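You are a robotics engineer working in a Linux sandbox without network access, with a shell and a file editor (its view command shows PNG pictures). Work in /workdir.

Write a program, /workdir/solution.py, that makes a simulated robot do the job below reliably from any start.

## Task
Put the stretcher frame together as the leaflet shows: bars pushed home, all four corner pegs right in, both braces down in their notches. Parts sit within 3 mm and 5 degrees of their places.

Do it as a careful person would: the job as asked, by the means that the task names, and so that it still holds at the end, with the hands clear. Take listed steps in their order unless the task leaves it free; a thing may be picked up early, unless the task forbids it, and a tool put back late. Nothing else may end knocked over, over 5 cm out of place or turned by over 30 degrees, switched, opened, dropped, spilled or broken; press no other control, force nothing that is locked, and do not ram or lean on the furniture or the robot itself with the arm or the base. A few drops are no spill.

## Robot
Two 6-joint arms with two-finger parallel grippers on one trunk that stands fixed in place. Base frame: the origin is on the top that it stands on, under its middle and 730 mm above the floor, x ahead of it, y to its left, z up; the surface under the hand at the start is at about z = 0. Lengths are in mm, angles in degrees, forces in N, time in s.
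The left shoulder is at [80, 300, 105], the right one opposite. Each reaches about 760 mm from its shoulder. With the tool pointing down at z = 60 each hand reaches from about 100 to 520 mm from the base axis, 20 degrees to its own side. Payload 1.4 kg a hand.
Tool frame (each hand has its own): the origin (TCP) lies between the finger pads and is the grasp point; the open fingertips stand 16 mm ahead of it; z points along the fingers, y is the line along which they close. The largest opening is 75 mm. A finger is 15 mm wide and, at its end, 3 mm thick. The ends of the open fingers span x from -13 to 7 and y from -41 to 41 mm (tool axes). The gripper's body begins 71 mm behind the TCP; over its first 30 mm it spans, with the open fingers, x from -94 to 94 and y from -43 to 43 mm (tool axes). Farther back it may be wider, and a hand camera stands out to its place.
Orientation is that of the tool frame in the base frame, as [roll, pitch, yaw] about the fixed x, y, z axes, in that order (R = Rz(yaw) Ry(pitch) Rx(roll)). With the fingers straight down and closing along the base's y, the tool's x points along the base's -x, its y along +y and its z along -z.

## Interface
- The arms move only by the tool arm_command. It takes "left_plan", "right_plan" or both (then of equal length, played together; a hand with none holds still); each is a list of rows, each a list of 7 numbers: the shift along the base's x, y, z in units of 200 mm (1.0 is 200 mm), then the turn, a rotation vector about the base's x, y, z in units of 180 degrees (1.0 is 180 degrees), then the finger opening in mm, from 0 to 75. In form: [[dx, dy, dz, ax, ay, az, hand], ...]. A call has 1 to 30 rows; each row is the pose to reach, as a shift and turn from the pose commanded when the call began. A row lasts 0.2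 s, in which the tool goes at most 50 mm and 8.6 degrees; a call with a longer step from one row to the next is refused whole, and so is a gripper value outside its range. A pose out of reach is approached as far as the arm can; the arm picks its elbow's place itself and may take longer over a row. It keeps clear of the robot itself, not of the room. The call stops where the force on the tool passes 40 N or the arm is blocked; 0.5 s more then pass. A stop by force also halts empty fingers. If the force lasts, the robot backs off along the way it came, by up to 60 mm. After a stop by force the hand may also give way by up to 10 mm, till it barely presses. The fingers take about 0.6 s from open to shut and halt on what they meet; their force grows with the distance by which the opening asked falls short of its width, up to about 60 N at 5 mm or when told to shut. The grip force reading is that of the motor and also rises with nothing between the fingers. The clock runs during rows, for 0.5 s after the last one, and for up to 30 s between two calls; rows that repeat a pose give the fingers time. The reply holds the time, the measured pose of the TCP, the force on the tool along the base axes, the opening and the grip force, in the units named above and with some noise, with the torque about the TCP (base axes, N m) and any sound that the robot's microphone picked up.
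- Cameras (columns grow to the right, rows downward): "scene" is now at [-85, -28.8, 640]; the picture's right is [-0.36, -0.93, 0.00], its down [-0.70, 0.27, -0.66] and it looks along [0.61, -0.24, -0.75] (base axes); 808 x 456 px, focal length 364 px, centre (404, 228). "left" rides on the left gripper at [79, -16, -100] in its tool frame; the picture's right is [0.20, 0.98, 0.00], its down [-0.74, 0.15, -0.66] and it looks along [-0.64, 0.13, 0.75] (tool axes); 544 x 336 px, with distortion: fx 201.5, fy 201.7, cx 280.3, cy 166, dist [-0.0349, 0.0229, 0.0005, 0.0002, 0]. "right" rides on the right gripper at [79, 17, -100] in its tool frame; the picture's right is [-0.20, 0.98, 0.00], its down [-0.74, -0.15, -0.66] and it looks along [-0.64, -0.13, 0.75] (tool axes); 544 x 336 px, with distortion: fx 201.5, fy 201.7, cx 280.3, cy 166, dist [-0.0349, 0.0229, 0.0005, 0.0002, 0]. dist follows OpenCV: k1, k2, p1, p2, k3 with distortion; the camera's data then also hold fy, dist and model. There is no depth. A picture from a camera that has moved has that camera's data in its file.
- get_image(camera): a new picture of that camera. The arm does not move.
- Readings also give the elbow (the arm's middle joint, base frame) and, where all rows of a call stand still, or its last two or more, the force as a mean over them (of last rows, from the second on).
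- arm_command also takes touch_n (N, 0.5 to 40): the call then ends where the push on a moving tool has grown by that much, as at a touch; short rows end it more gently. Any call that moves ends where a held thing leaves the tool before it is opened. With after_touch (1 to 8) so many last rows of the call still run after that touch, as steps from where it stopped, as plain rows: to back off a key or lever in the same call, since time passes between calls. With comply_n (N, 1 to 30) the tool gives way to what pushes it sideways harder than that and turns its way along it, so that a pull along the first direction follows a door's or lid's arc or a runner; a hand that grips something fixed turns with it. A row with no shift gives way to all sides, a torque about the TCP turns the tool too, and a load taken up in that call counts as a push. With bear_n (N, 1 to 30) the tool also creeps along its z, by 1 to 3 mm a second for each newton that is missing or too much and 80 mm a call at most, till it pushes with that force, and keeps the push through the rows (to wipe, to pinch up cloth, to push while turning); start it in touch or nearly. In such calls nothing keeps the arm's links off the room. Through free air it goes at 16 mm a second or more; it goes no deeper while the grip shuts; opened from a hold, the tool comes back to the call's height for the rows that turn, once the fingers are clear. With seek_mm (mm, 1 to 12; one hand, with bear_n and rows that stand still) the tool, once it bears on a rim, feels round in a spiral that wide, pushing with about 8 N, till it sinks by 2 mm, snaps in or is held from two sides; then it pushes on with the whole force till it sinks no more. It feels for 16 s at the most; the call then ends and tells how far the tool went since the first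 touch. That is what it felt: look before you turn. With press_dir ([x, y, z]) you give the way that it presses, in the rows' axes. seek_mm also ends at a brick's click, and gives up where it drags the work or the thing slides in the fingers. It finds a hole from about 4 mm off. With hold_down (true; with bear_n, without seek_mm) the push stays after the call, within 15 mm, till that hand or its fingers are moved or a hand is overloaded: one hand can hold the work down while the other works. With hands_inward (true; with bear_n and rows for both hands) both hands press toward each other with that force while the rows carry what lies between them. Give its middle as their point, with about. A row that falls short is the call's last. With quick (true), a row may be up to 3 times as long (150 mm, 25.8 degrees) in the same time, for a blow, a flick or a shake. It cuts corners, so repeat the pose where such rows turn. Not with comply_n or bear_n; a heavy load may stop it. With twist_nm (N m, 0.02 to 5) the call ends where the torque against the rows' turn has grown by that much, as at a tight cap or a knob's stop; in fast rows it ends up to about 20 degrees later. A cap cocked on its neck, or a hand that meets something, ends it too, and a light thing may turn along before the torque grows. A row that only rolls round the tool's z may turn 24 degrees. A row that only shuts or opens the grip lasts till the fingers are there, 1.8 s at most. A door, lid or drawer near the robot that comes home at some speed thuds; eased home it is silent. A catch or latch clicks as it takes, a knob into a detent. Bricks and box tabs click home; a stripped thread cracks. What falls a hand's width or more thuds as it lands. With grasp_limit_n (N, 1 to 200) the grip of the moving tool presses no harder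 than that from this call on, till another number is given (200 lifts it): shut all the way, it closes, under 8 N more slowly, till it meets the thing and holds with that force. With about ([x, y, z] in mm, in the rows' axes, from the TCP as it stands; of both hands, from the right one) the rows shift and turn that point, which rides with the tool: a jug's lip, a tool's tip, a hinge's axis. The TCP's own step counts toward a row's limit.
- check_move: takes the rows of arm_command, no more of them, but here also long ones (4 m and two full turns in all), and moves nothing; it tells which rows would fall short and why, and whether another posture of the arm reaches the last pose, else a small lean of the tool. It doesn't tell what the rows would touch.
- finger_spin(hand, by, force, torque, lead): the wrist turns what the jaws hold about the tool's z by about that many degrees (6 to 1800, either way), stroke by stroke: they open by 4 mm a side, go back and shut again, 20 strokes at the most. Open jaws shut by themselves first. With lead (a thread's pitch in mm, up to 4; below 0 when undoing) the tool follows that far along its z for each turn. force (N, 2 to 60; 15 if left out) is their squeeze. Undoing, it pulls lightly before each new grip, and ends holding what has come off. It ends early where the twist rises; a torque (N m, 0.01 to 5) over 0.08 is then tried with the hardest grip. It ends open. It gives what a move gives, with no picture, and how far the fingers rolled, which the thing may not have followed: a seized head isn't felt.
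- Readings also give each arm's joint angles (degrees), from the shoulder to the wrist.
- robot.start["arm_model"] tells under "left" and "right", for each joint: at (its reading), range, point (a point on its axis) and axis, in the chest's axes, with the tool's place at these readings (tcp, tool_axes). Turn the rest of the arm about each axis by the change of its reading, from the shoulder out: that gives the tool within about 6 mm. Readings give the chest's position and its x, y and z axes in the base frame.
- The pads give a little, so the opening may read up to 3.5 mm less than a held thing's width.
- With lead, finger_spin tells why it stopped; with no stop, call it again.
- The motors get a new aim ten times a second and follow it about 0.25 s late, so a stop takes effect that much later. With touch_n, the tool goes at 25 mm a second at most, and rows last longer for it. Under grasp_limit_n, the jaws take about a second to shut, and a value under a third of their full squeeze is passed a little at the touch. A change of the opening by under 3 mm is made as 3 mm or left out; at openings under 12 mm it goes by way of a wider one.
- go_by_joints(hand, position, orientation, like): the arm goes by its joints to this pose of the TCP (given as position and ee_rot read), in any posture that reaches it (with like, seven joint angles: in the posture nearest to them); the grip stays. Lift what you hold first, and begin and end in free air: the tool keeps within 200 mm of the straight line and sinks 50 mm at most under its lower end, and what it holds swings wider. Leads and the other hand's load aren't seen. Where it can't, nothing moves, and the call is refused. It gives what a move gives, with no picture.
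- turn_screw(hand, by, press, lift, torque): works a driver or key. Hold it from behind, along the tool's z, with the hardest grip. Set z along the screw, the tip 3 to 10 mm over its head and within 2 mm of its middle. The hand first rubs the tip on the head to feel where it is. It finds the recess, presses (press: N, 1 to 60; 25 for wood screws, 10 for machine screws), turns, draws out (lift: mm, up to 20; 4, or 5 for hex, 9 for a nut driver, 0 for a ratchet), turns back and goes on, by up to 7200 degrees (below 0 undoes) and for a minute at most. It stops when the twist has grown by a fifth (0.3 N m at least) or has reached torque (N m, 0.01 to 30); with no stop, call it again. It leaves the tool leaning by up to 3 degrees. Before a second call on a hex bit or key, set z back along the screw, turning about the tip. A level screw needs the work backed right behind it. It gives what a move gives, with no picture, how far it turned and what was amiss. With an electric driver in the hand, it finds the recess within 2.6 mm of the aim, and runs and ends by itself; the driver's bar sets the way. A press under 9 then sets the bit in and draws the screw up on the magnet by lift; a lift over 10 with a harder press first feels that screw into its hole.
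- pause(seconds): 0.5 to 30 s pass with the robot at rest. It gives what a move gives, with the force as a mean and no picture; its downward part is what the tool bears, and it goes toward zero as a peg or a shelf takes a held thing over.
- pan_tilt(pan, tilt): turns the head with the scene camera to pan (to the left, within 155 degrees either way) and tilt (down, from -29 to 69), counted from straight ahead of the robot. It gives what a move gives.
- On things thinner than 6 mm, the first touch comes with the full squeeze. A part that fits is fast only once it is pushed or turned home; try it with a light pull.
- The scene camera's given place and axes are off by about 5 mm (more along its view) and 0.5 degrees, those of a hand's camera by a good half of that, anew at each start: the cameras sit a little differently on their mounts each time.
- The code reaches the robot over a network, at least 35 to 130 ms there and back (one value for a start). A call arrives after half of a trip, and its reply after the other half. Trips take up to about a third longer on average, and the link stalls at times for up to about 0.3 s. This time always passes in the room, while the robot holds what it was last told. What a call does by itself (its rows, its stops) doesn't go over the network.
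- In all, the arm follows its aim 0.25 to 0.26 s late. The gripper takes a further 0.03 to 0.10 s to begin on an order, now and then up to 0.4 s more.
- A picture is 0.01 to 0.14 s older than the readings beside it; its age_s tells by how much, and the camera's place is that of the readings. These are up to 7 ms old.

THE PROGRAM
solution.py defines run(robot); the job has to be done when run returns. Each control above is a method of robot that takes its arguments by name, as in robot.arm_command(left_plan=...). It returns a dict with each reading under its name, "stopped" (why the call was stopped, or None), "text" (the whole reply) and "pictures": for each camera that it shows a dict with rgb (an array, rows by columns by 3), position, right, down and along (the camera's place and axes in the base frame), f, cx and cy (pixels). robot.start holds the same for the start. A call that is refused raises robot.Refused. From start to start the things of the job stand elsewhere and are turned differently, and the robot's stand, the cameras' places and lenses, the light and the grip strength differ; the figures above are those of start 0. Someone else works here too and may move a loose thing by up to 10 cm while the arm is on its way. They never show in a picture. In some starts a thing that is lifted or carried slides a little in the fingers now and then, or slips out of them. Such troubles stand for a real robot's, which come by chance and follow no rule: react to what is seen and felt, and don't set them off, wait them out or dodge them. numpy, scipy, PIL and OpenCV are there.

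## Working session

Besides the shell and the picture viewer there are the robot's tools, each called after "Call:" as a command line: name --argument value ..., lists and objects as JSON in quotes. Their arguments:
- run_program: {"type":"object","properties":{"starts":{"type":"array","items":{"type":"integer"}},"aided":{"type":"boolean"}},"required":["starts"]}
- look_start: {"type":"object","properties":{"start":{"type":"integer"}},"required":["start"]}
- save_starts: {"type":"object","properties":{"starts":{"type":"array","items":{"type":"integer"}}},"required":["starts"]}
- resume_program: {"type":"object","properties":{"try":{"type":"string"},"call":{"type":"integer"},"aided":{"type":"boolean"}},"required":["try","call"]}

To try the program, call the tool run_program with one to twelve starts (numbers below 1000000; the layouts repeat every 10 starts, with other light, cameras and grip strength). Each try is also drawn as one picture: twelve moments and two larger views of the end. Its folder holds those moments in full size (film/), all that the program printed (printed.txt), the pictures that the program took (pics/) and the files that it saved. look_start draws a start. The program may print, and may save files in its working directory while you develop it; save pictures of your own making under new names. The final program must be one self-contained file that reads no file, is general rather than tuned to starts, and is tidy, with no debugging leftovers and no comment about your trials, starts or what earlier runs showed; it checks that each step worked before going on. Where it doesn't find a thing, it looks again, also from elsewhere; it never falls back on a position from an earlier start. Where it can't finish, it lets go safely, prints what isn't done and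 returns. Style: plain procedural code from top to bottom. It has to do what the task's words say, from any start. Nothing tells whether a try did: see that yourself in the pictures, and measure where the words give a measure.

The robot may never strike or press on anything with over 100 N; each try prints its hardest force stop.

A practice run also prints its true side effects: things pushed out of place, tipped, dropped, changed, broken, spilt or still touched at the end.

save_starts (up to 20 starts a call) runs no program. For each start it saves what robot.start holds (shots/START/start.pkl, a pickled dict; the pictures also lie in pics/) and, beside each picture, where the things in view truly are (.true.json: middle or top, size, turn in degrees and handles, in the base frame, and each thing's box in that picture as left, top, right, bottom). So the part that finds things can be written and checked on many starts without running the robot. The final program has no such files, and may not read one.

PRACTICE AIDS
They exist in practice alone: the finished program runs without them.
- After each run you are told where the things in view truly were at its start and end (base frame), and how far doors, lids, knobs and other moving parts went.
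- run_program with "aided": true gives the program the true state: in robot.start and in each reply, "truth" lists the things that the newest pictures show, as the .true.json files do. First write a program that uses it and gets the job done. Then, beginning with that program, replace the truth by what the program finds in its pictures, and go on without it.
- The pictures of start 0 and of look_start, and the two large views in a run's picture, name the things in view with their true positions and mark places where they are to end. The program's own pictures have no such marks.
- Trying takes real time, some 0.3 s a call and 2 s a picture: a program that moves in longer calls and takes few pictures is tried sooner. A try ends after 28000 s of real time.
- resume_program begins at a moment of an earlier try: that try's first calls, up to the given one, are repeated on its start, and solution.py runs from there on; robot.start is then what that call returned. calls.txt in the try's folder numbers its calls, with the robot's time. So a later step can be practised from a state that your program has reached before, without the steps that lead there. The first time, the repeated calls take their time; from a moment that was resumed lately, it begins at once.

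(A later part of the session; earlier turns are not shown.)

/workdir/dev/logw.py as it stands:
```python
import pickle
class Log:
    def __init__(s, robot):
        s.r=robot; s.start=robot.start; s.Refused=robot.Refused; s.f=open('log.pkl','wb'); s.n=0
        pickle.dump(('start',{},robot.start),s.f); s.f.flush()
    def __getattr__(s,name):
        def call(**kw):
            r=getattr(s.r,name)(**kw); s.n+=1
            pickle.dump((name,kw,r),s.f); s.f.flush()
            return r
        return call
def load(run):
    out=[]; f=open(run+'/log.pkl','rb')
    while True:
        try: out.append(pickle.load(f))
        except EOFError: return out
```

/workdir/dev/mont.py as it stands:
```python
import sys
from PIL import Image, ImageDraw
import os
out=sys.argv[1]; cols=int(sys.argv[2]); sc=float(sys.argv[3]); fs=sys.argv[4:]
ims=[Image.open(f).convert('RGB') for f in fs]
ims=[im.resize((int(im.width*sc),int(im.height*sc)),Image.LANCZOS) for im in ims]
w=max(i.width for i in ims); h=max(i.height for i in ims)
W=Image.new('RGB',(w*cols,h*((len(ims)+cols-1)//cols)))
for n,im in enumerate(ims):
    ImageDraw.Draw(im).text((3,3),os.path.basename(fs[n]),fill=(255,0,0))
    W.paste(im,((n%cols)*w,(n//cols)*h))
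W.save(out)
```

View /workdir/tmp/m0.png

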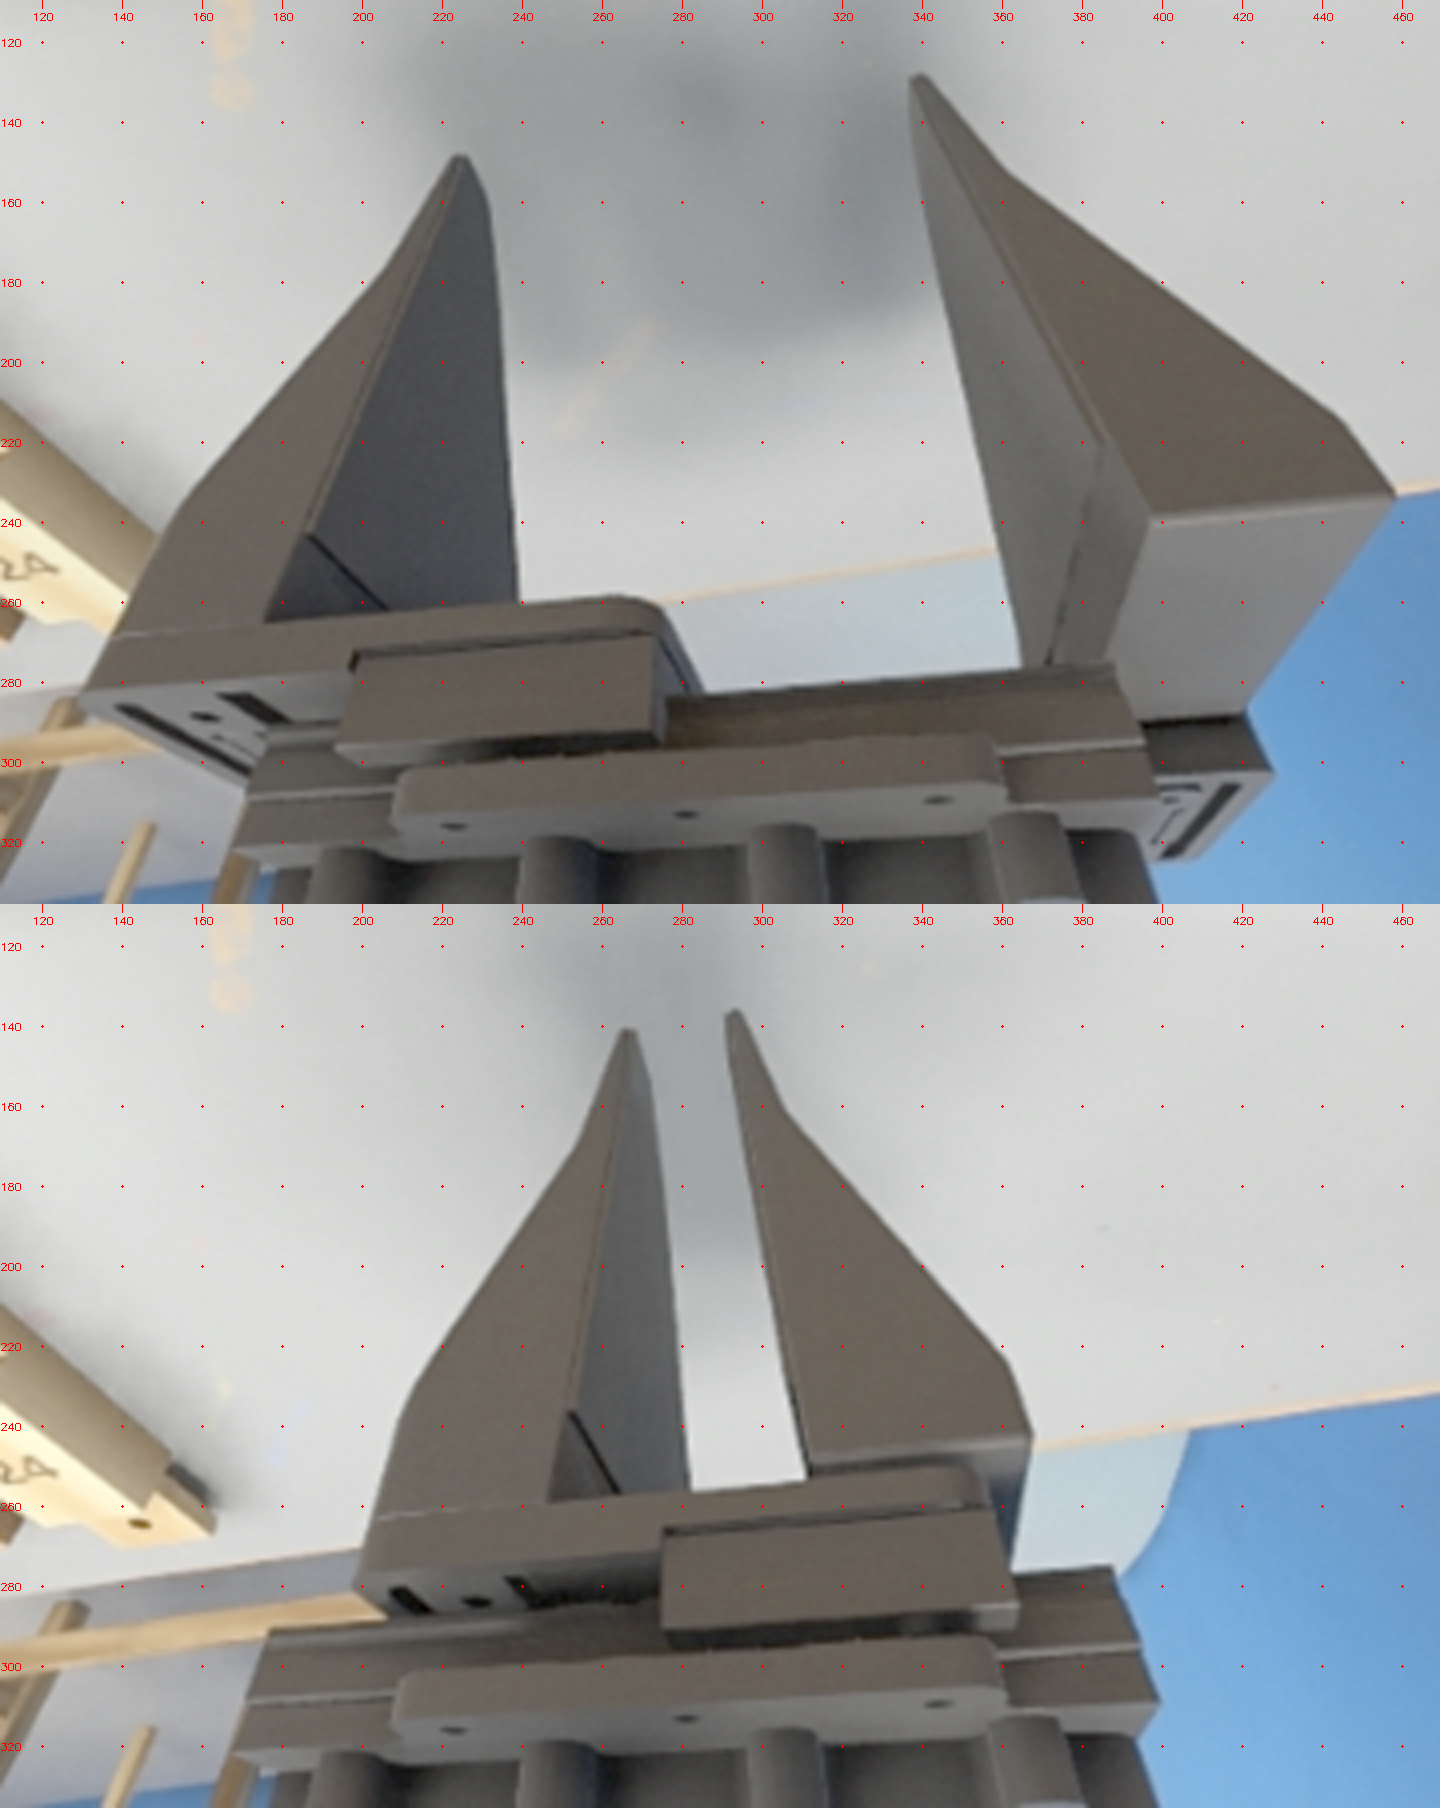

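```bash
cd /workdir; cat > dev/t4.py <<'EOF'
import sys,cv2,pickle
sys.path.insert(0,'dev')
from kin import *; from logw import *
np.set_printoptions(precision=4,suppress=True,linewidth=200)
M={}
for h in ('right','left'):
    Ts=[]
    for i in range(20):
        s=pickle.load(open(f'shots/{i}/start.pkl','rb')); p=s['pictures'][h]
        R=Rot.from_euler('xyz',s[h+'_ee_rot'],degrees=True).as_matrix()
        Rc=np.c_[p['right'],p['down'],p['along']]
        Ts.append(np.c_[R.T@Rc,R.T@(p['position']-s[h+'_position'])])
    M[h]=np.mean(Ts,0); print(h,M[h],np.std(Ts,0).max(0),Rot.from_matrix(M[h][:,:3]).as_euler('xyz',degrees=True),p['f'],p['cx'],p['cy'],p['dist'])
K=np.array([[201.5,0,280.3],[0,201.7,166],[0,0,1]]);D=np.array([-0.0349,0.0229,0.0005,0.0002,0])
def ray(u):
    x=cv2.undistortPoints(np.array([[u]],float),K,D)[0,0]; d=M['right'][:,:3]@np.r_[x,1]; return d/np.linalg.norm(d)
def tri(u1,u2,s):
    A=np.zeros((3,3));b=np.zeros(3)
    for u,o in ((u1,75),(u2,15)):
        d=ray(u); P=np.eye(3)-np.outer(d,d); c=M['right'][:,3]-np.array([0,s*o/2,0]); A+=P;b+=P@c
    return np.linalg.solve(A,b)
np.set_printoptions(precision=1)
for u1,u2 in [((222.5,148.5),(264.8,140.7)),((226,148),(268,140.5)),((231.5,161),(272,154)),((206,177),(254,169)),((155,235),(211,232)),((128.5,285),(197.5,280)),((186.5,243),(252,236)),((138,268.5),(204,263)),((197,273),(275,266)),((272,267),(356,260))]: print('L',tri(u1,u2,-1))
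for u1,u2 in [((336.7,129),(291,136.7)),((341.5,128),(294.5,136)),((361,152),(305.5,161)),((445,215),(361,223)),((458.5,233),(367.5,242)),((397,239),(311,248))]: print('R',tri(u1,u2,1))
def onplane(u,s,y):
    d=ray(u); c=M['right'][:,3]-np.array([0,s*37.5,0]); return c+d*(y-c[1])/d[1]
for u in [(231.5,161),(235,200),(239,259),(226,148),(186.5,243),(176,265)]: print('Lp',onplane(u,-1,0))
for u in [(336.7,129),(337,140),(349,200),(364.5,276),(385,220),(397,239)]: print('Rp',onplane(u,1,0))
EOF
python3 dev/t4.py
```

```text
right [[ -0.2026  -0.7385  -0.6431  78.7722]
 [  0.9793  -0.1526  -0.1334  16.5507]
 [  0.0004  -0.6567   0.7541 -99.078 ]] [0.0011 0.0009 0.0011 0.3839] [-41.0517  -0.0222 101.6906] 201.5 280.3 166.0 [-0.0349  0.0229  0.0005  0.0002  0.    ]
left [[  0.2029  -0.7384  -0.6431  78.7705]
 [  0.9792   0.153    0.1333 -16.2676]
 [ -0.0001  -0.6568   0.7541 -99.711 ]] [0.0011 0.001  0.0013 0.2161] [-41.0523   0.0037  78.2922] 201.5 280.3 166.0 [-0.0349  0.0229  0.0005  0.0002  0.    ]
L [ 7.2 -1.3 12.7]
L [ 6.1  0.5 14.1]
L [-4.5  0.9 12.5]
L [  5.8  -6.5 -12.7]
L [  2.3 -25.1 -47.8]
L [  4.6 -23.4 -70.3]
L [  5.9  -3.1 -55.2]
L [  5.4 -22.2 -64.4]
L [  7.5   7.4 -69. ]
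L [  4.7  35.6 -68. ]
R [ 5.5  1.1 14.7]
R [ 7.3  3.6 12.1]
R [  6.3   8.3 -13. ]
R [  6.2  25.9 -55.4]
R [  6.   26.  -62.8]
R [  7.2   5.7 -63.4]
Lp [-5.9 -0.  14.3]
Lp [-24.    0.   -7.6]
Lp [-46.8   0.  -39.3]
Lp [ 5.3  0.  15.2]
Lp [  9.8   0.  -57.6]
Lp [ 11.1   0.  -67. ]
Rp [9.2 0.  8.9]
Rp [0.9 0.  8.9]
Rp [-20.8   0.  -22.6]
Rp [-42.5   0.  -57.2]
Rp [ 20.1   0.  -63.4]
Rp [ 22.5   0.  -71. ]
```

```bash
cd /workdir; mkdir -p src; cat > src/10_geom.py <<'EOF'
import time
from types import SimpleNamespace

import cv2
import numpy as np
from scipy.spatial.transform import Rotation

X, Y, Z = np.eye(3)


# ---------------------------------------------------------------- poses

def pose(position=(0, 0, 0), rotation=np.eye(3)):
    T = np.eye(4)
    T[:3, :3], T[:3, 3] = rotation, position
    return T


def turn(axis, degrees):
    return cv2.Rodrigues(np.radians(degrees) * np.asarray(axis, float))[0]


def rotvec(R):
    """The rotation vector of R, in degrees."""
    return np.degrees(Rotation.from_matrix(R).as_rotvec())


def inverse(T):
    return pose(-T[:3, :3].T @ T[:3, 3], T[:3, :3].T)


def place_of(T, points):
    return np.asarray(points, float) @ T[:3, :3].T + T[:3, 3]


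def nudged(T, step, pivot=None):
    """T shifted by step[:3] (mm) and turned by step[3:] (degrees) about the pivot."""
    pivot = T[:3, 3] if pivot is None else pivot
    R = turn(step[3:], 1)
    return pose(pivot + R @ (T[:3, 3] - pivot) + step[:3], R @ T[:3, :3])


def gap(goal, T):
    """The step that takes T to goal."""
    return np.r_[goal[:3, 3] - T[:3, 3], rotvec(goal[:3, :3] @ T[:3, :3].T)]


def yaw_of(T):
    return np.degrees(np.arctan2(T[1, 0], T[0, 0]))


def wrap(angle, period=360):
    return (angle + period / 2) % period - period / 2


def flat_pose(x, y, z, yaw):
    return pose((x, y, z), turn(Z, yaw))


def norm(v):
    return float(np.linalg.norm(v))


def unit(v):
    return v / np.linalg.norm(v, axis=-1, keepdims=True)

EOF
cat > src/20_models.py <<'EOF'

# ---------------------------------------------------------------- the parts' shapes
# A part's own frame: x along it, z up from its underside.

DIM = dict(slot0=6.7, slot1=14.3, slotx=113.5, notch=12.5, floor=10.0, hole=4.0, thole=4.0, ten0=7.0, ten1=14.0, tip=119.5,
           tipz=12.5, taper=6.0, chamfer=3.0, sh=84.0, lap=12.5, lapz=5.5, H=21.0, W=18.0, bh=11.0, bw=12.0, sb=119.0, lb=149.0,
           hh=23.0, hw=20.0, hl=100.0, head=7.5, headh=12.0, shank=3.5, L=150.0, hx=132.0, thx=102.0, tw=18.0, BL=440.0, BW=175.0, BH=12.0, bhole=4.0)

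# Rough colours, as [log brightness, log red/blue, log green/red].
WOOD, BRACE, GREY = np.array([0, .55, -.15]), np.array([-.15, .8, -.35]), np.array([-.3, -.03, .02])
GREEN, BROWN, TABLE = np.array([-.8, -.3, .42]), np.array([-.95, .42, -.32]), np.array([-.25, .8, -.24])
SHADE = np.array([-.6, .08, 0])


def segment(a, b, spacing=1.0):
    """Points along an edge, as rows of [place, step to the next, number]."""
    a, b = np.array(a, float), np.array(b, float)
    n = max(1, int(norm(b - a) / spacing) - 1)
    t = np.arange(1, n + 1)[:, None] / (n + 1)
    return np.c_[a + t * (b - a), np.tile((b - a) / (n + 1), (n, 1)), np.arange(n) - n // 2]


def circle(x, z, radius, n=32):
    a = np.arange(n) * 2 * np.pi / n
    c, s, zero = radius * np.cos(a), radius * np.sin(a), np.zeros(n)
    return np.c_[x + c, s, z + zero, -s * 2 * np.pi / n, c * 2 * np.pi / n, zero, np.arange(n) * 2]


def extruded(half_outline, half_width, spacing=1.0):
    """The edges of a part whose side view is this outline and its mirror image."""
    outline = list(half_outline) + [(-x, z) for x, z in reversed(half_outline)]
    edges = []
    for (x0, z0), (x1, z1) in zip(outline, outline[1:] + outline[:1]):
        edges.append(segment((x0, -half_width, z0), (x0, half_width, z0), spacing))
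        edges += [segment((x0, y, z0), (x1, y, z1), spacing) for y in (-half_width, half_width)]
    return edges


def shape(colour, edges, slabs=(), half_width=0, holes=(), rods=(), side=None):
    """slabs: (x0, x1, z0, z1), mirrored in x; holes: (x, z, radius); rods: (radius, z0, z1)."""
    spans = [(-x1, x1, z0, z1) for x0, x1, z0, z1 in slabs if x0 == 0]
    spans += [s for x0, x1, z0, z1 in slabs if x0 > 0 for s in ((x0, x1, z0, z1), (-x1, -x0, z0, z1))]
    boxes = np.array([[(x0, -half_width, z0), (x1, half_width, z1)] for x0, x1, z0, z1 in spans])
    edges = edges + [circle(*hole) for hole in holes] + [circle(0, z, r) for r, z0, z1 in rods for z in (z0, z1)]
    return SimpleNamespace(colour=colour, side=colour + SHADE if side is None else side, edges=np.vstack(edges),
                           boxes=boxes, holes=holes, rods=rods)


def make_shapes(d):
    d = SimpleNamespace(**d)
    long_edges = extruded([(d.L, 0), (d.L, d.slot0), (d.slotx, d.slot0), (d.slotx, d.slot1), (d.L, d.slot1), (d.L, d.H),
                           (d.notch, d.H), (d.notch, d.floor)], d.W)
    short_edges = extruded([(d.sh, 0), (d.sh, d.H), (d.notch, d.H), (d.notch, d.floor)], d.W)
    for s in (-1, 1):
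        short_edges.append(segment((s * d.tip, -d.tw + d.chamfer, d.tipz), (s * d.tip, d.tw - d.chamfer, d.tipz)))
        for z in (d.ten0, d.ten1):
            short_edges.append(segment((s * d.sh, -d.tw, z), (s * d.sh, d.tw, z)))
            short_edges += [segment((s * d.sh, y, z), (s * (d.tip - d.taper), y, z)) for y in (-d.tw, d.tw)]
    return {
        "board": shape(GREY, extruded([(d.BL, 0), (d.BL, d.BH)], d.BW, 2), [(0, d.BL, 0, d.BH)], d.BW, side=TABLE + SHADE),
        "long bar": shape(WOOD, long_edges, [(0, d.L, 0, d.slot0), (0, d.slotx, d.slot0, d.floor), (d.notch, d.slotx, d.floor, d.slot1),
                                             (d.notch, d.L, d.slot1, d.H)], d.W, [(-d.hx, d.H, d.hole), (d.hx, d.H, d.hole)]),
        "short bar": shape(WOOD, short_edges, [(0, d.sh, 0, d.floor), (d.notch, d.sh, d.floor, d.H), (d.sh, d.tip - 1, d.ten0, d.ten1)], d.W,
                           [(-d.thx, d.ten1, d.thole), (d.thx, d.ten1, d.thole)]),
        "short brace": shape(BRACE, extruded([(d.sb, 0), (d.sb, d.bh), (d.lap, d.bh), (d.lap, d.lapz)], d.bw),
                             [(0, d.sb, 0, d.lapz), (d.lap, d.sb, d.lapz, d.bh)], d.bw),
        "long brace": shape(BRACE, extruded([(d.lap, d.lapz), (d.lap, 0), (d.lb, 0), (d.lb, d.bh)], d.bw),
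                            [(d.lap, d.lb, 0, d.lapz), (0, d.lb, d.lapz, d.bh)], d.bw),
        "holder": shape(GREEN, extruded([(d.hl, 0), (d.hl, d.hh)], d.hw), [(0, d.hl, 0, d.hh)], d.hw),
        "peg": shape(BROWN, [], rods=[(d.head, 0, d.headh), (d.shank, -19, 0)], side=BROWN + SHADE * .7),
    }


SHAPES = make_shapes(DIM)

EOF
cat > src/30_vision.py <<'EOF'

# ---------------------------------------------------------------- fitting the shapes to a picture

COLOUR_SPREAD = np.array([.45, .1, .07])


def camera_pose(picture):
    axes = np.c_[picture["right"], picture["down"], picture["along"]]
    return pose(picture["position"], Rotation.from_matrix(axes).as_matrix())


def make_view(picture, camera):
    rgb = picture["rgb"].astype(np.float32)
    r, g, b = np.log(np.moveaxis(rgb, 2, 0) + 8)
    return SimpleNamespace(rgb=rgb, tone=np.dstack([(r + g + b) / 3, r - b, g - r]), camera=camera, hidden=np.zeros(r.shape, np.uint8),
                           f=np.array([picture["f"], picture.get("fy", picture["f"])]), centre=np.array([picture["cx"], picture["cy"]]),
                           dist=np.array(picture.get("dist", np.zeros(5)), float))


def project(view, points):
    """Pixels of points that are given in the camera's frame."""
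    x, y = (points[:, :2] / np.maximum(points[:, 2:], 1)).T
    k1, k2, p1, p2, k3 = view.dist
    r2 = np.minimum(x * x + y * y, 6)
    k = 1 + r2 * (k1 + r2 * (k2 + r2 * k3))
    return view.centre + view.f * np.c_[x * k + 2 * p1 * x * y + p2 * (r2 + 2 * x * x), y * k + 2 * p2 * x * y + p1 * (r2 + 2 * y * y)]


def pixels_of(view, points):
    return project(view, place_of(inverse(view.camera), points))


def in_sight(view, pixels, border=2):
    h, w = view.hidden.shape
    u, v = np.round(np.clip(pixels, -1e4, 1e4)).astype(int).T
    inside = (u >= border) & (u < w - border) & (v >= border) & (v < h - border)
    return inside & (view.hidden[v.clip(0, h - 1), u.clip(0, w - 1)] == 0)


def cast(parts, origin, rays):
    """How far each ray goes (in ray lengths), and the colour that it should meet there."""
    depth = np.where(rays[:, 2] < -1e-6, -origin[2] / np.minimum(rays[:, 2], -1e-6), 1e9)
    colour = np.tile(TABLE, (len(rays), 1))
    for part in parts:
        form, back = SHAPES[part.kind], inverse(part.pose)
        o, d = place_of(back, origin), rays @ back[:3, :3].T + 1e-12
        up = part.pose[2, :3]
        for low, high in form.boxes:
            a, b = (low - o) / d, (high - o) / d
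            enter = np.minimum(a, b)
            t = enter.max(1)
            hit = np.flatnonzero((t < np.maximum(a, b).min(1)) & (t > 0) & (t < depth))
            depth[hit] = t[hit]
            colour[hit] = np.where(np.abs(up[enter[hit].argmax(1)])[:, None] > .7, form.colour, form.side)
            p = o + t[hit, None] * d[hit]
            for x, z, radius in form.holes:
                colour[hit[(np.hypot(p[:, 0] - x, p[:, 1]) < radius) & (np.abs(p[:, 2] - z) < .01)]] = form.colour + 2 * SHADE
        for radius, z0, z1 in form.rods:
            a, b = (d[:, :2] ** 2).sum(1), d[:, :2] @ o[:2]
            root = np.sqrt(np.maximum(b * b - a * (o[:2] @ o[:2] - radius ** 2), 0))
            ends = (np.array([[z0], [z1]]) - o[2]) / d[:, 2]
            t = np.maximum((-b - root) / a, ends.min(0))
            hit = np.flatnonzero((t < np.minimum((-b + root) / a, ends.max(0))) & (t > 0) & (t < depth))
            depth[hit] = t[hit]
            colour[hit] = np.where((t == ends.min(0))[hit, None], form.colour, form.side)
    return depth, colour


def outline_of(part, eye):
    """A part's edge points in its own frame; a rod's flanks depend on where it is seen from."""
    form = SHAPES[part.kind]
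    flank = unit(np.cross(Z, place_of(inverse(part.pose), eye)) + 1e-9)
    return np.vstack([form.edges] + [segment(s * r * flank + z0 * Z, s * r * flank + z1 * Z)
                                     for r, z0, z1 in form.rods for s in (-1, 1)])


def thin_out(view, points, steps, numbers, spacing):
    """Of edge points in the camera's frame, those in sight about `spacing` pixels apart; with their pixels and normals."""
    pixels = project(view, points)
    along = project(view, points + steps) - pixels
    length = np.linalg.norm(along, axis=1) + 1e-6
    every = 2 ** np.round(np.log2(spacing / length)).clip(0, 6)
    keep = np.flatnonzero((points[:, 2] > 20) & (numbers % every == 0) & in_sight(view, pixels))
    return keep, pixels[keep], along[keep, ::-1] * (1, -1) / length[keep, None]


def edge_samples(view, parts, spacing, outlines_only):
    """The edge points that should show in the picture, and the change of colour to expect across each."""
    eye, back = view.camera[:3, 3], inverse(view.camera)
    rows = [outline_of(part, eye) for part in parts]
    owner = np.concatenate([np.full(len(r), i) for i, r in enumerate(rows)])
    points = np.vstack([place_of(back @ part.pose, r[:, :3]) for part, r in zip(parts, rows)])
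    steps = np.vstack([r[:, 3:6] @ (back @ part.pose)[:3, :3].T for part, r in zip(parts, rows)])
    numbers = np.concatenate([r[:, 6] for r in rows])
    keep, pixels, normals = thin_out(view, points, steps, numbers, spacing)
    points, owner = points[keep], owner[keep]
    across = np.c_[normals / view.f, np.zeros(len(keep))]
    rays = np.vstack([points / points[:, 2:] + k * across for k in (0, -.6, .6, -2.2, 2.2)])
    depth, colour = cast(parts, eye, rays @ view.camera[:3, :3].T)
    colour = colour.reshape(5, -1, 3)
    change = (colour[2] - colour[1]) / COLOUR_SPREAD
    usable = (depth[:len(keep)] > points[:, 2] - 1) & (np.linalg.norm(change, axis=1) > .8)
    lone = (colour[1] == colour[3]).all(1) & (colour[2] == colour[4]).all(1)
    if outlines_only:
        change = (colour[4] - colour[3]) / COLOUR_SPREAD
        usable &= np.linalg.norm(change[:, 1:], axis=1) > 2.5
        change[:, 0] = 0
    else:
        usable &= lone | (np.linalg.norm(change[:, 1:], axis=1) > 2.5)
    change = change[usable]
    return SimpleNamespace(points=points[usable], owner=owner[usable], pixels=pixels[usable], normals=normals[usable],
                           weight=np.where(lone, 1, .15)[usable], probe=change / COLOUR_SPREAD / (change ** 2).sum(1, keepdims=True))


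def profiles(image, samples, offsets):
    """The picture's values along each sample's normal, smoothed along the edge."""
    line = samples.pixels[:, None] + offsets[None, :, None] * samples.normals[:, None]
    along = (samples.normals[:, ::-1] * (1, -1))[:, None]
    return sum(cv2.remap(image, (line + k * along).astype(np.float32), None, cv2.INTER_LINEAR, borderMode=cv2.BORDER_REPLICATE)
               for k in (-1, 0, 1)) / 3


def edge_candidates(view, samples, reach, count):
    """Up to `count` offsets (pixels) along each normal at which the expected edge may lie, and how well each matches."""
    step, rows = .5, np.arange(len(samples.pixels))[:, None]
    offsets = np.arange(-reach - 3, reach + 3.1, step)
    tone = np.einsum("nkc,nc->nk", profiles(view.tone, samples, offsets), samples.probe)
    rise = tone[:, 6:] - tone[:, :-6]
    middle = offsets[3:-3]
    free = in_sight(view, (samples.pixels[:, None] + middle[None, :, None] * samples.normals[:, None]).reshape(-1, 2))
    peaks = np.where((rise >= np.roll(rise, 1, 1)) & (rise > np.roll(rise, -1, 1)) & free.reshape(rise.shape), rise, 0)[:, 3:-3]
    best = np.argsort(-peaks, axis=1)[:, :count]
    match = np.clip((peaks[rows, best] - .12) / .35, 0, 1)
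    rgb = profiles(view.rgb, samples, offsets)
    slope = rgb[:, 2:] - rgb[:, :-2]
    at = best + 6
    way = rgb[rows, at + 4] - rgb[rows, at - 4]
    near = at[..., None] + np.arange(-4, 5)
    steep = np.einsum("nckd,ncd->nck", slope[rows[..., None], near - 1], way)
    steep = np.maximum(steep - .4 * steep[..., 2:-2].max(2, keepdims=True), 0) * np.hanning(13)[2:-2] + 1e-6
    return (steep * offsets[near]).sum(2) / steep.sum(2), match


def pixel_motion(view, samples, pivots):
    """How far each sample moves along its normal per mm and per degree of a motion about its pivot."""
    p, n = samples.points, samples.normals * view.f
    pull = np.c_[n, -(n * p[:, :2]).sum(1) / p[:, 2]] / p[:, 2:] @ view.camera[:3, :3].T
    return np.c_[pull, np.radians(np.cross(place_of(view.camera, p) - pivots, pull))]


def settle(motion, offsets, match, weight, information, pull, step, widths, noise):
    """The step that draws the samples to their candidates, as the window about each narrows."""
    for width in widths:
        likeness = match * np.exp(-.5 * ((offsets - (motion @ step)[:, None]) / width) ** 2)
        total = likeness.sum(1) + 1e-9
        w = weight * total / (total + .25) / max(noise, width) ** 2
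        normal = information + motion.T @ (motion * w[:, None])
        step = np.linalg.solve(normal, pull + motion.T @ (w * (likeness * offsets).sum(1) / total))
    return step, normal


def agreement(motion, offsets, match, steps, width):
    shifts = (steps @ motion.T).astype(np.float32)
    return (match * np.maximum(1 - ((offsets - shifts[..., None]) / (2 * width)) ** 2, 0)).max(-1)


def fit(view, parts, camera_spread, pivot, wide=True):
    """Moves the camera and the parts, each within its spread, till their edges lie on the picture's.

    A part with `held` set rides with the camera. Leaves in each part how many edge points were in sight and what share matched."""
    n, random = len(parts), np.random.default_rng(0)
    prior = np.zeros((6 * n + 6, 6 * n + 6))
    for i, spread in enumerate([part.spread for part in parts] + [camera_spread]):
        prior[6 * i:6 * i + 6, 6 * i:6 * i + 6] = np.linalg.inv(spread)
    moved = np.zeros(6 * n + 6)
    normal = prior
    for part in parts:
        part.seen, part.share = 0, 0.
    for spacing, reach, widths in [(12, 36, (4, 3, 2, 2))][:wide] + [(7, 9, (4, 3, 2.5, 2, 1.5, 1)), (4, 3, (1.5, 1, .8, .6, .6))]:
        samples = edge_samples(view, parts, spacing, reach > 20)
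        if len(samples.owner) < 10:
            break
        offsets, match = edge_candidates(view, samples, reach, 4 if reach > 20 else 2)
        motion = np.zeros((len(offsets), n + 1, 6))
        centres = np.array([part.pose[:3, 3] for part in parts])
        motion[np.arange(len(offsets)), samples.owner] = pixel_motion(view, samples, centres[samples.owner])
        loose = np.array([not part.held for part in parts])[samples.owner]
        motion[:, n] = -pixel_motion(view, samples, pivot) * loose[:, None]
        motion = motion.reshape(len(offsets), -1)
        starts = [np.zeros(6 * n + 6)]
        if reach > 20:
            tries = random.multivariate_normal(np.zeros(len(prior)), np.linalg.inv(prior), 600, method="cholesky")
            tries *= random.uniform(.2, 1.2, (600, 1))
            starts += list(tries[np.argsort(-agreement(motion, offsets, match, tries, 4).sum(1))[:7]])
        results = [settle(motion, offsets, match, samples.weight if reach < 20 else 1, prior, -prior @ moved, s, widths, .7) for s in starts]
        step, normal = max(results, key=lambda r: agreement(motion, offsets, match, r[0], 1.5).sum() - .5 * r[0] @ prior @ r[0])
        moved += step
        for i, part in enumerate(parts):
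            part.pose = nudged(part.pose, step[6 * i:6 * i + 6])
            if part.held:
                part.pose = nudged(part.pose, step[-6:], pivot)
        view.camera = nudged(view.camera, step[-6:], pivot)
        good = agreement(motion, offsets, match, step, .6) > .3
        for i, part in enumerate(parts):
            weight = samples.weight * (samples.owner == i)
            part.seen, part.share = weight.sum(), weight @ good / max(weight.sum(), 1)
        view.debug = (samples, offsets, match, motion, step, good)
    spread = np.linalg.inv(normal)
    for i, part in enumerate(parts):
        part.spread = spread[6 * i:6 * i + 6, 6 * i:6 * i + 6]
    return spread[-6:, -6:]


def spread_of(*sigmas):
    return np.diag(np.square(np.maximum(sigmas, 1e-3)))


def lying(mm, degrees):
    return spread_of(mm, mm, .05, .02, .02, degrees)


def new_part(name, kind, where, spread):
    return SimpleNamespace(name=name, kind=kind, pose=where, spread=spread, held=False, seen=0, share=0.)

EOF
cat > dev/dv.py <<'EOF'
import sys,glob,json,pickle
sys.path.insert(0,'/workdir/dev')
from logw import load
for f in sorted(glob.glob('/workdir/src/[0-9]*.py')): exec(compile(open(f).read(),f,'exec'))
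np.set_printoptions(precision=2,suppress=True,linewidth=220)
def truth_parts(things,spread=None):
    P=[]
    for t in things:
        c=t['centre']; n=t['name']; y=t['yaw']; sp=lying(.5,.4) if spread is None else spread.copy()
        k={'long stretcher bar':'long bar','short stretcher bar':'short bar','short cross brace':'short brace','long cross brace':'long brace','corner peg':'peg','peg holder':'holder','work board':'board'}.get(n)
        if k is None: continue
        if k in('short bar','holder'): y+=90
        z={'board':0,'peg':35}.get(k,12)
        P.append(new_part(k+str(len(P)),k,flat_pose(c[0],c[1],z,y),lying(.001,.001) if k=='board' else sp))
    return P
def overlay(view,s=3,extra=None):
    im=cv2.resize(view.rgb.astype(np.uint8)[:,:,::-1],None,fx=s,fy=s,interpolation=cv2.INTER_CUBIC)
    m=cv2.resize(view.hidden,None,fx=s,fy=s,interpolation=cv2.INTER_NEAREST)>0
    im[m]=im[m]//2+np.array([60,0,40],np.uint8)
    if hasattr(view,'debug'):
        samples,offsets,match,motion,step,good=view.debug
        px=samples.pixels+samples.normals*(motion@step)[:,None]
        for p,g,w in zip(px,good,samples.weight):
            cv2.circle(im,tuple(np.round(((p+.5)*s-.5)*8).astype(int)),8 if s<3 else 11,((0,200,0) if w>.5 else (200,200,0)) if g else (0,0,255),-1,cv2.LINE_AA,3)
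    return im
EOF
cat > dev/t5.py <<'EOF'
exec(open('/workdir/dev/dv.py').read())
L=load('runs/007_start18'); parts=truth_parts(json.load(open('shots/18/pics/000_scene.true.json'))['things'])
out=[];k=0
for i,(n,kw,r) in enumerate(L):
    if n!='get_image': last=r; continue
    h=kw['camera']; pic=r['pictures'][h]; v=make_view(pic,camera_pose(pic))
    if last[h+'_opening']<70 or (h=='left' and i<30): continue
    dark=((v.rgb.max(2)<95)&(np.abs(v.tone[...,1])<.35)&(np.abs(v.tone[...,2])<.2)).astype(np.uint8); dark[:115]=0
    v.hidden=cv2.dilate(cv2.morphologyEx(dark,cv2.MORPH_OPEN,np.ones((3,3))),np.ones((7,7))); v.hidden[270:]=1
    for p in parts:
        if p.kind!='board': p.spread=p.spread+lying(.3,.15)
    c0=v.camera; tcp=np.array(last[h+'_position']); t=time.time()
    fit(v,parts,spread_of(6,6,5,3,3,3),tcp)
    D=v.camera@inverse(c0)
    print(i,h,tcp,'err',place_of(D,tcp)-tcp,rotvec(D[:3,:3]),' '.join(f'{p.seen:.0f}/{p.share:.1f}' for p in parts if p.seen>8),round(time.time()-t,2))
    cv2.imwrite(f'tmp/o{i:03d}.png',overlay(v))
EOF
python3 dev/t5.py
```

```text
3 right [ 380.8 -299.    59.1] err [ 0.8   0.57 -0.22] [ 2.3   1.28 -1.69] 141/1.0 26/1.0 142/0.9 48/1.0 94/1.0 38/0.8 0.11
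17 right [ 380.  -299.    59.1] err [1.23 0.8  0.37] [ 2.34  1.23 -1.76] 148/1.0 26/1.0 142/0.9 48/1.0 91/1.0 37/0.7 0.13
21 right [ 261.1 -420.3   62.8] err [ 1.92  4.32 -0.7 ] [ 2.95 -0.37 -2.2 ] 239/0.9 158/0.8 14/1.0 48/1.0 310/0.6 0.14
24 right [ 270.2 -420.8   64.5] err [ 3.35  5.7  -0.8 ] [ 3.15 -0.14 -1.06] 302/1.0 178/0.9 46/1.0 17/0.9 88/0.9 300/0.8 0.17
27 right [ 276.4 -304.2   64.6] err [ 1.    2.26 -1.6 ] [ 2.62  1.23 -1.23] 400/0.9 111/0.8 96/0.8 112/1.0 102/1.0 45/1.0 307/0.7 0.25
30 right [ 264.6 -191.    60.1] err [-0.16 -1.23 -2.57] [ 1.35  2.53 -1.1 ] 247/0.9 72/0.7 103/0.9 106/0.7 39/0.8 140/0.9 11/0.5 19/0.7 64/0.6 331/0.7 0.26
33 right [ 247.7 -192.8   59.2] err [0.95 0.5  1.55] [ 1.43  2.01 -1.71] 200/0.8 59/0.9 54/0.6 0.1
36 right [ 256.9 -195.2   61.4] err [-0.28 -1.9   0.04] [ 0.9   2.44 -2.6 ] 257/1.0 75/1.0 45/1.0 141/0.3 0.13
39 right [300.9 -84.8  62.4] err [ 2.86 -3.93  0.44] [ 0.64  2.43 -2.24] 174/0.9 31/1.0 102/1.0 103/1.0 22/0.5 36/0.9 42/0.9 38/0.9 103/0.8 179/0.6 0.15
42 right [310.3 -78.8  63.4] err [ 1.94 -4.45 -2.92] [ 0.54  3.08 -1.45] 233/0.8 91/1.0 126/0.9 13/0.0 18/0.4 41/0.6 64/0.7 190/0.6 0.19
45 right [368.9 -82.4  63.3] err [ 1.85 -4.04 -1.35] [ 0.53  3.15 -1.31] 196/0.9 114/1.0 11/0.5 15/0.6 19/0.6 64/1.0 107/0.5 0.15
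48 right [363.   -9.   55.9] err [ 2.49 -5.03 -3.51] [ 0.28  3.33 -1.01] 233/0.9 175/1.0 15/0.5 22/0.5 25/0.5 61/0.7 95/0.6 0.17
51 right [297.1 -20.8  61.2] err [ 2.53 -4.83 -1.97] [ 0.08  3.01 -1.87] 196/0.7 54/1.0 94/0.8 19/0.5 21/0.8 19/0.8 49/0.9 233/0.5 0.16
54 right [324.3  66.1  78.2] err [ 3.54 -5.97 -4.95] [-0.28  3.22 -1.  ] 141/1.0 110/1.0 13/0.8 24/1.0 36/1.0 64/1.0 105/0.6 0.14
57 right [398.6  63.6  78. ] err [ 4.96 -8.03 -5.6 ] [-0.16  3.16 -0.98] 141/1.0 91/1.0 24/0.6 29/0.9 37/1.0 41/0.9 94/0.6 78/0.3 0.17
60 right [441.4 -83.8  66.9] err [ 2.66 -7.19 -2.5 ] [ 1.12  2.79 -1.93] 204/0.9 171/1.0 22/0.6 8/0.7 41/0.6 57/1.0 88/1.0 0.15
63 right [ 302.7 -532.6   55.6] err [ 1.17  3.35 -0.59] [ 3.24 -0.62 -2.4 ] 227/0.8 144/0.8 71/0.0 71/0.5 290/0.5 0.17
66 right [ 309.4 -531.3   61.2] err [ 3.1   5.58 -1.51] [ 3.13 -0.72 -1.13] 125/0.8 167/0.8 76/0.0 100/0.5 187/0.6 0.15
69 right [ 378.9 -527.5   63.3] err [-0.06  3.23 -0.66] [ 2.98 -0.49 -1.68] 103/0.9 223/0.0 111/0.6 105/1.0 0.14
72 right [ 372.7 -602.    56.5] err [-0.5   3.5  -1.57] [ 3.03 -0.61 -1.72] 135/0.8 154/0.1 209/0.8 98/0.9 0.16
75 right [ 275.2 -681.1   66.6] err [ 0.01  5.36 -0.61] [ 2.75 -1.35 -2.12] 135/0.7 108/0.0 109/1.0 156/0.6 0.13
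78 right [ 380.4 -673.    67.2] err [ 1.68  4.59 -2.8 ] [ 3.01 -0.91 -1.06] 435/0.9 142/1.0 126/0.9 0.17
81 right [ 472.8 -527.7   66.7] err [ 0.97  3.69 -2.45] [ 2.88  0.09 -1.21] 211/0.9 314/0.0 167/0.7 76/1.0 0.18
84 right [ 405.  -400.3  119.7] err [1.78 4.35 0.23] [ 2.45  0.81 -2.21] 176/0.9 168/0.0 185/0.8 101/1.0 0.15
87 right [ 333.1 -196.5  150. ] err [0.26 0.07 1.21] [ 1.7   1.96 -1.96] 224/0.9 106/0.9 140/0.1 150/1.0 93/0.6 149/1.0 25/1.0 35/1.0 12/0.9 87/0.8 129/1.0 0.25
90 right [ 300.5 -297.5  150.3] err [-1.89  1.69 -1.67] [ 2.28  1.97 -2.11] 118/1.0 65/1.0 52/1.0 12/0.4 26/1.0 123/1.0 0.14
93 right [ 300.3 -297.7  150. ] err [1.55 3.47 2.66] [ 2.35  1.16 -2.  ] 133/1.0 87/0.6 44/0.1 32/0.5 126/1.0 0.13
96 right [ 443.7 -301.9   64.8] err [-1.21 -2.87 -2.  ] [ 2.38  1.95 -2.51] 199/1.0 60/1.0 25/0.9 100/1.0 0.11
99 right [ 444.8 -296.8   65.2] err [2.44 1.97 1.45] [ 2.5   1.74 -1.85] 168/1.0 46/0.1 76/0.9 0.11
102 right [ 442.7 -166.3   66. ] err [-0.23 -2.83 -0.2 ] [ 1.89  2.41 -1.54] 24/0.4 175/1.0 121/0.9 100/0.9 0.12
105 right [ 449.1 -444.3   65.4] err [-1.1   2.67  0.65] [ 2.8   0.99 -2.28] 166/0.9 157/0.0 173/0.7 77/1.0 0.15
108 right [ 261.  -298.9   62.4] err [1.06 3.06 0.  ] [ 2.33  1.08 -2.31] 257/0.8 24/1.0 66/0.1 112/1.0 87/0.6 32/1.0 288/0.6 0.19
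111 left [328.3  87.2  77.8] err [-1.63 -7.99  3.36] [-0.01 -2.36  0.61] 192/0.7 126/0.8 20/0.8 16/0.9 24/1.0 18/1.0 74/1.0 133/0.6 0.16
114 left [390.9  90.8  77.8] err [-2.11 -5.7   4.29] [-0.8  -2.55  0.69] 9/0.5 14/0.4 192/0.8 131/1.0 21/0.9 9/1.0 44/0.5 125/0.6 85/0.7 0.13
117 left [441.4  82.4  77.8] err [-3.27 -5.05  5.93] [-0.86 -2.67  0.8 ] 13/0.3 174/1.0 121/0.9 24/0.9 10/0.7 45/0.6 78/0.6 98/0.7 0.11
120 left [301.3 -16.7  72.5] err [-6.4  -7.96  3.16] [-1.42 -2.26  0.58] 48/0.7 34/0.2 29/0.0 67/0.8 92/0.7 28/0.4 27/0.9 38/0.9 49/0.9 162/0.9 180/0.4 0.16
123 left [294.6 -85.4  78.4] err [-8.24 -7.86  2.67] [-1.8  -2.02  0.67] 86/0.7 39/0.3 26/0.1 113/0.9 61/1.0 197/0.5 0.12
```

```bash
cd /workdir; python3 dev/mont.py tmp/m0.png 1 1.0 tmp/o042.png; python3 dev/mont.py tmp/m1.png 1 1.0 tmp/o027.png
```

```text
(no output)
```

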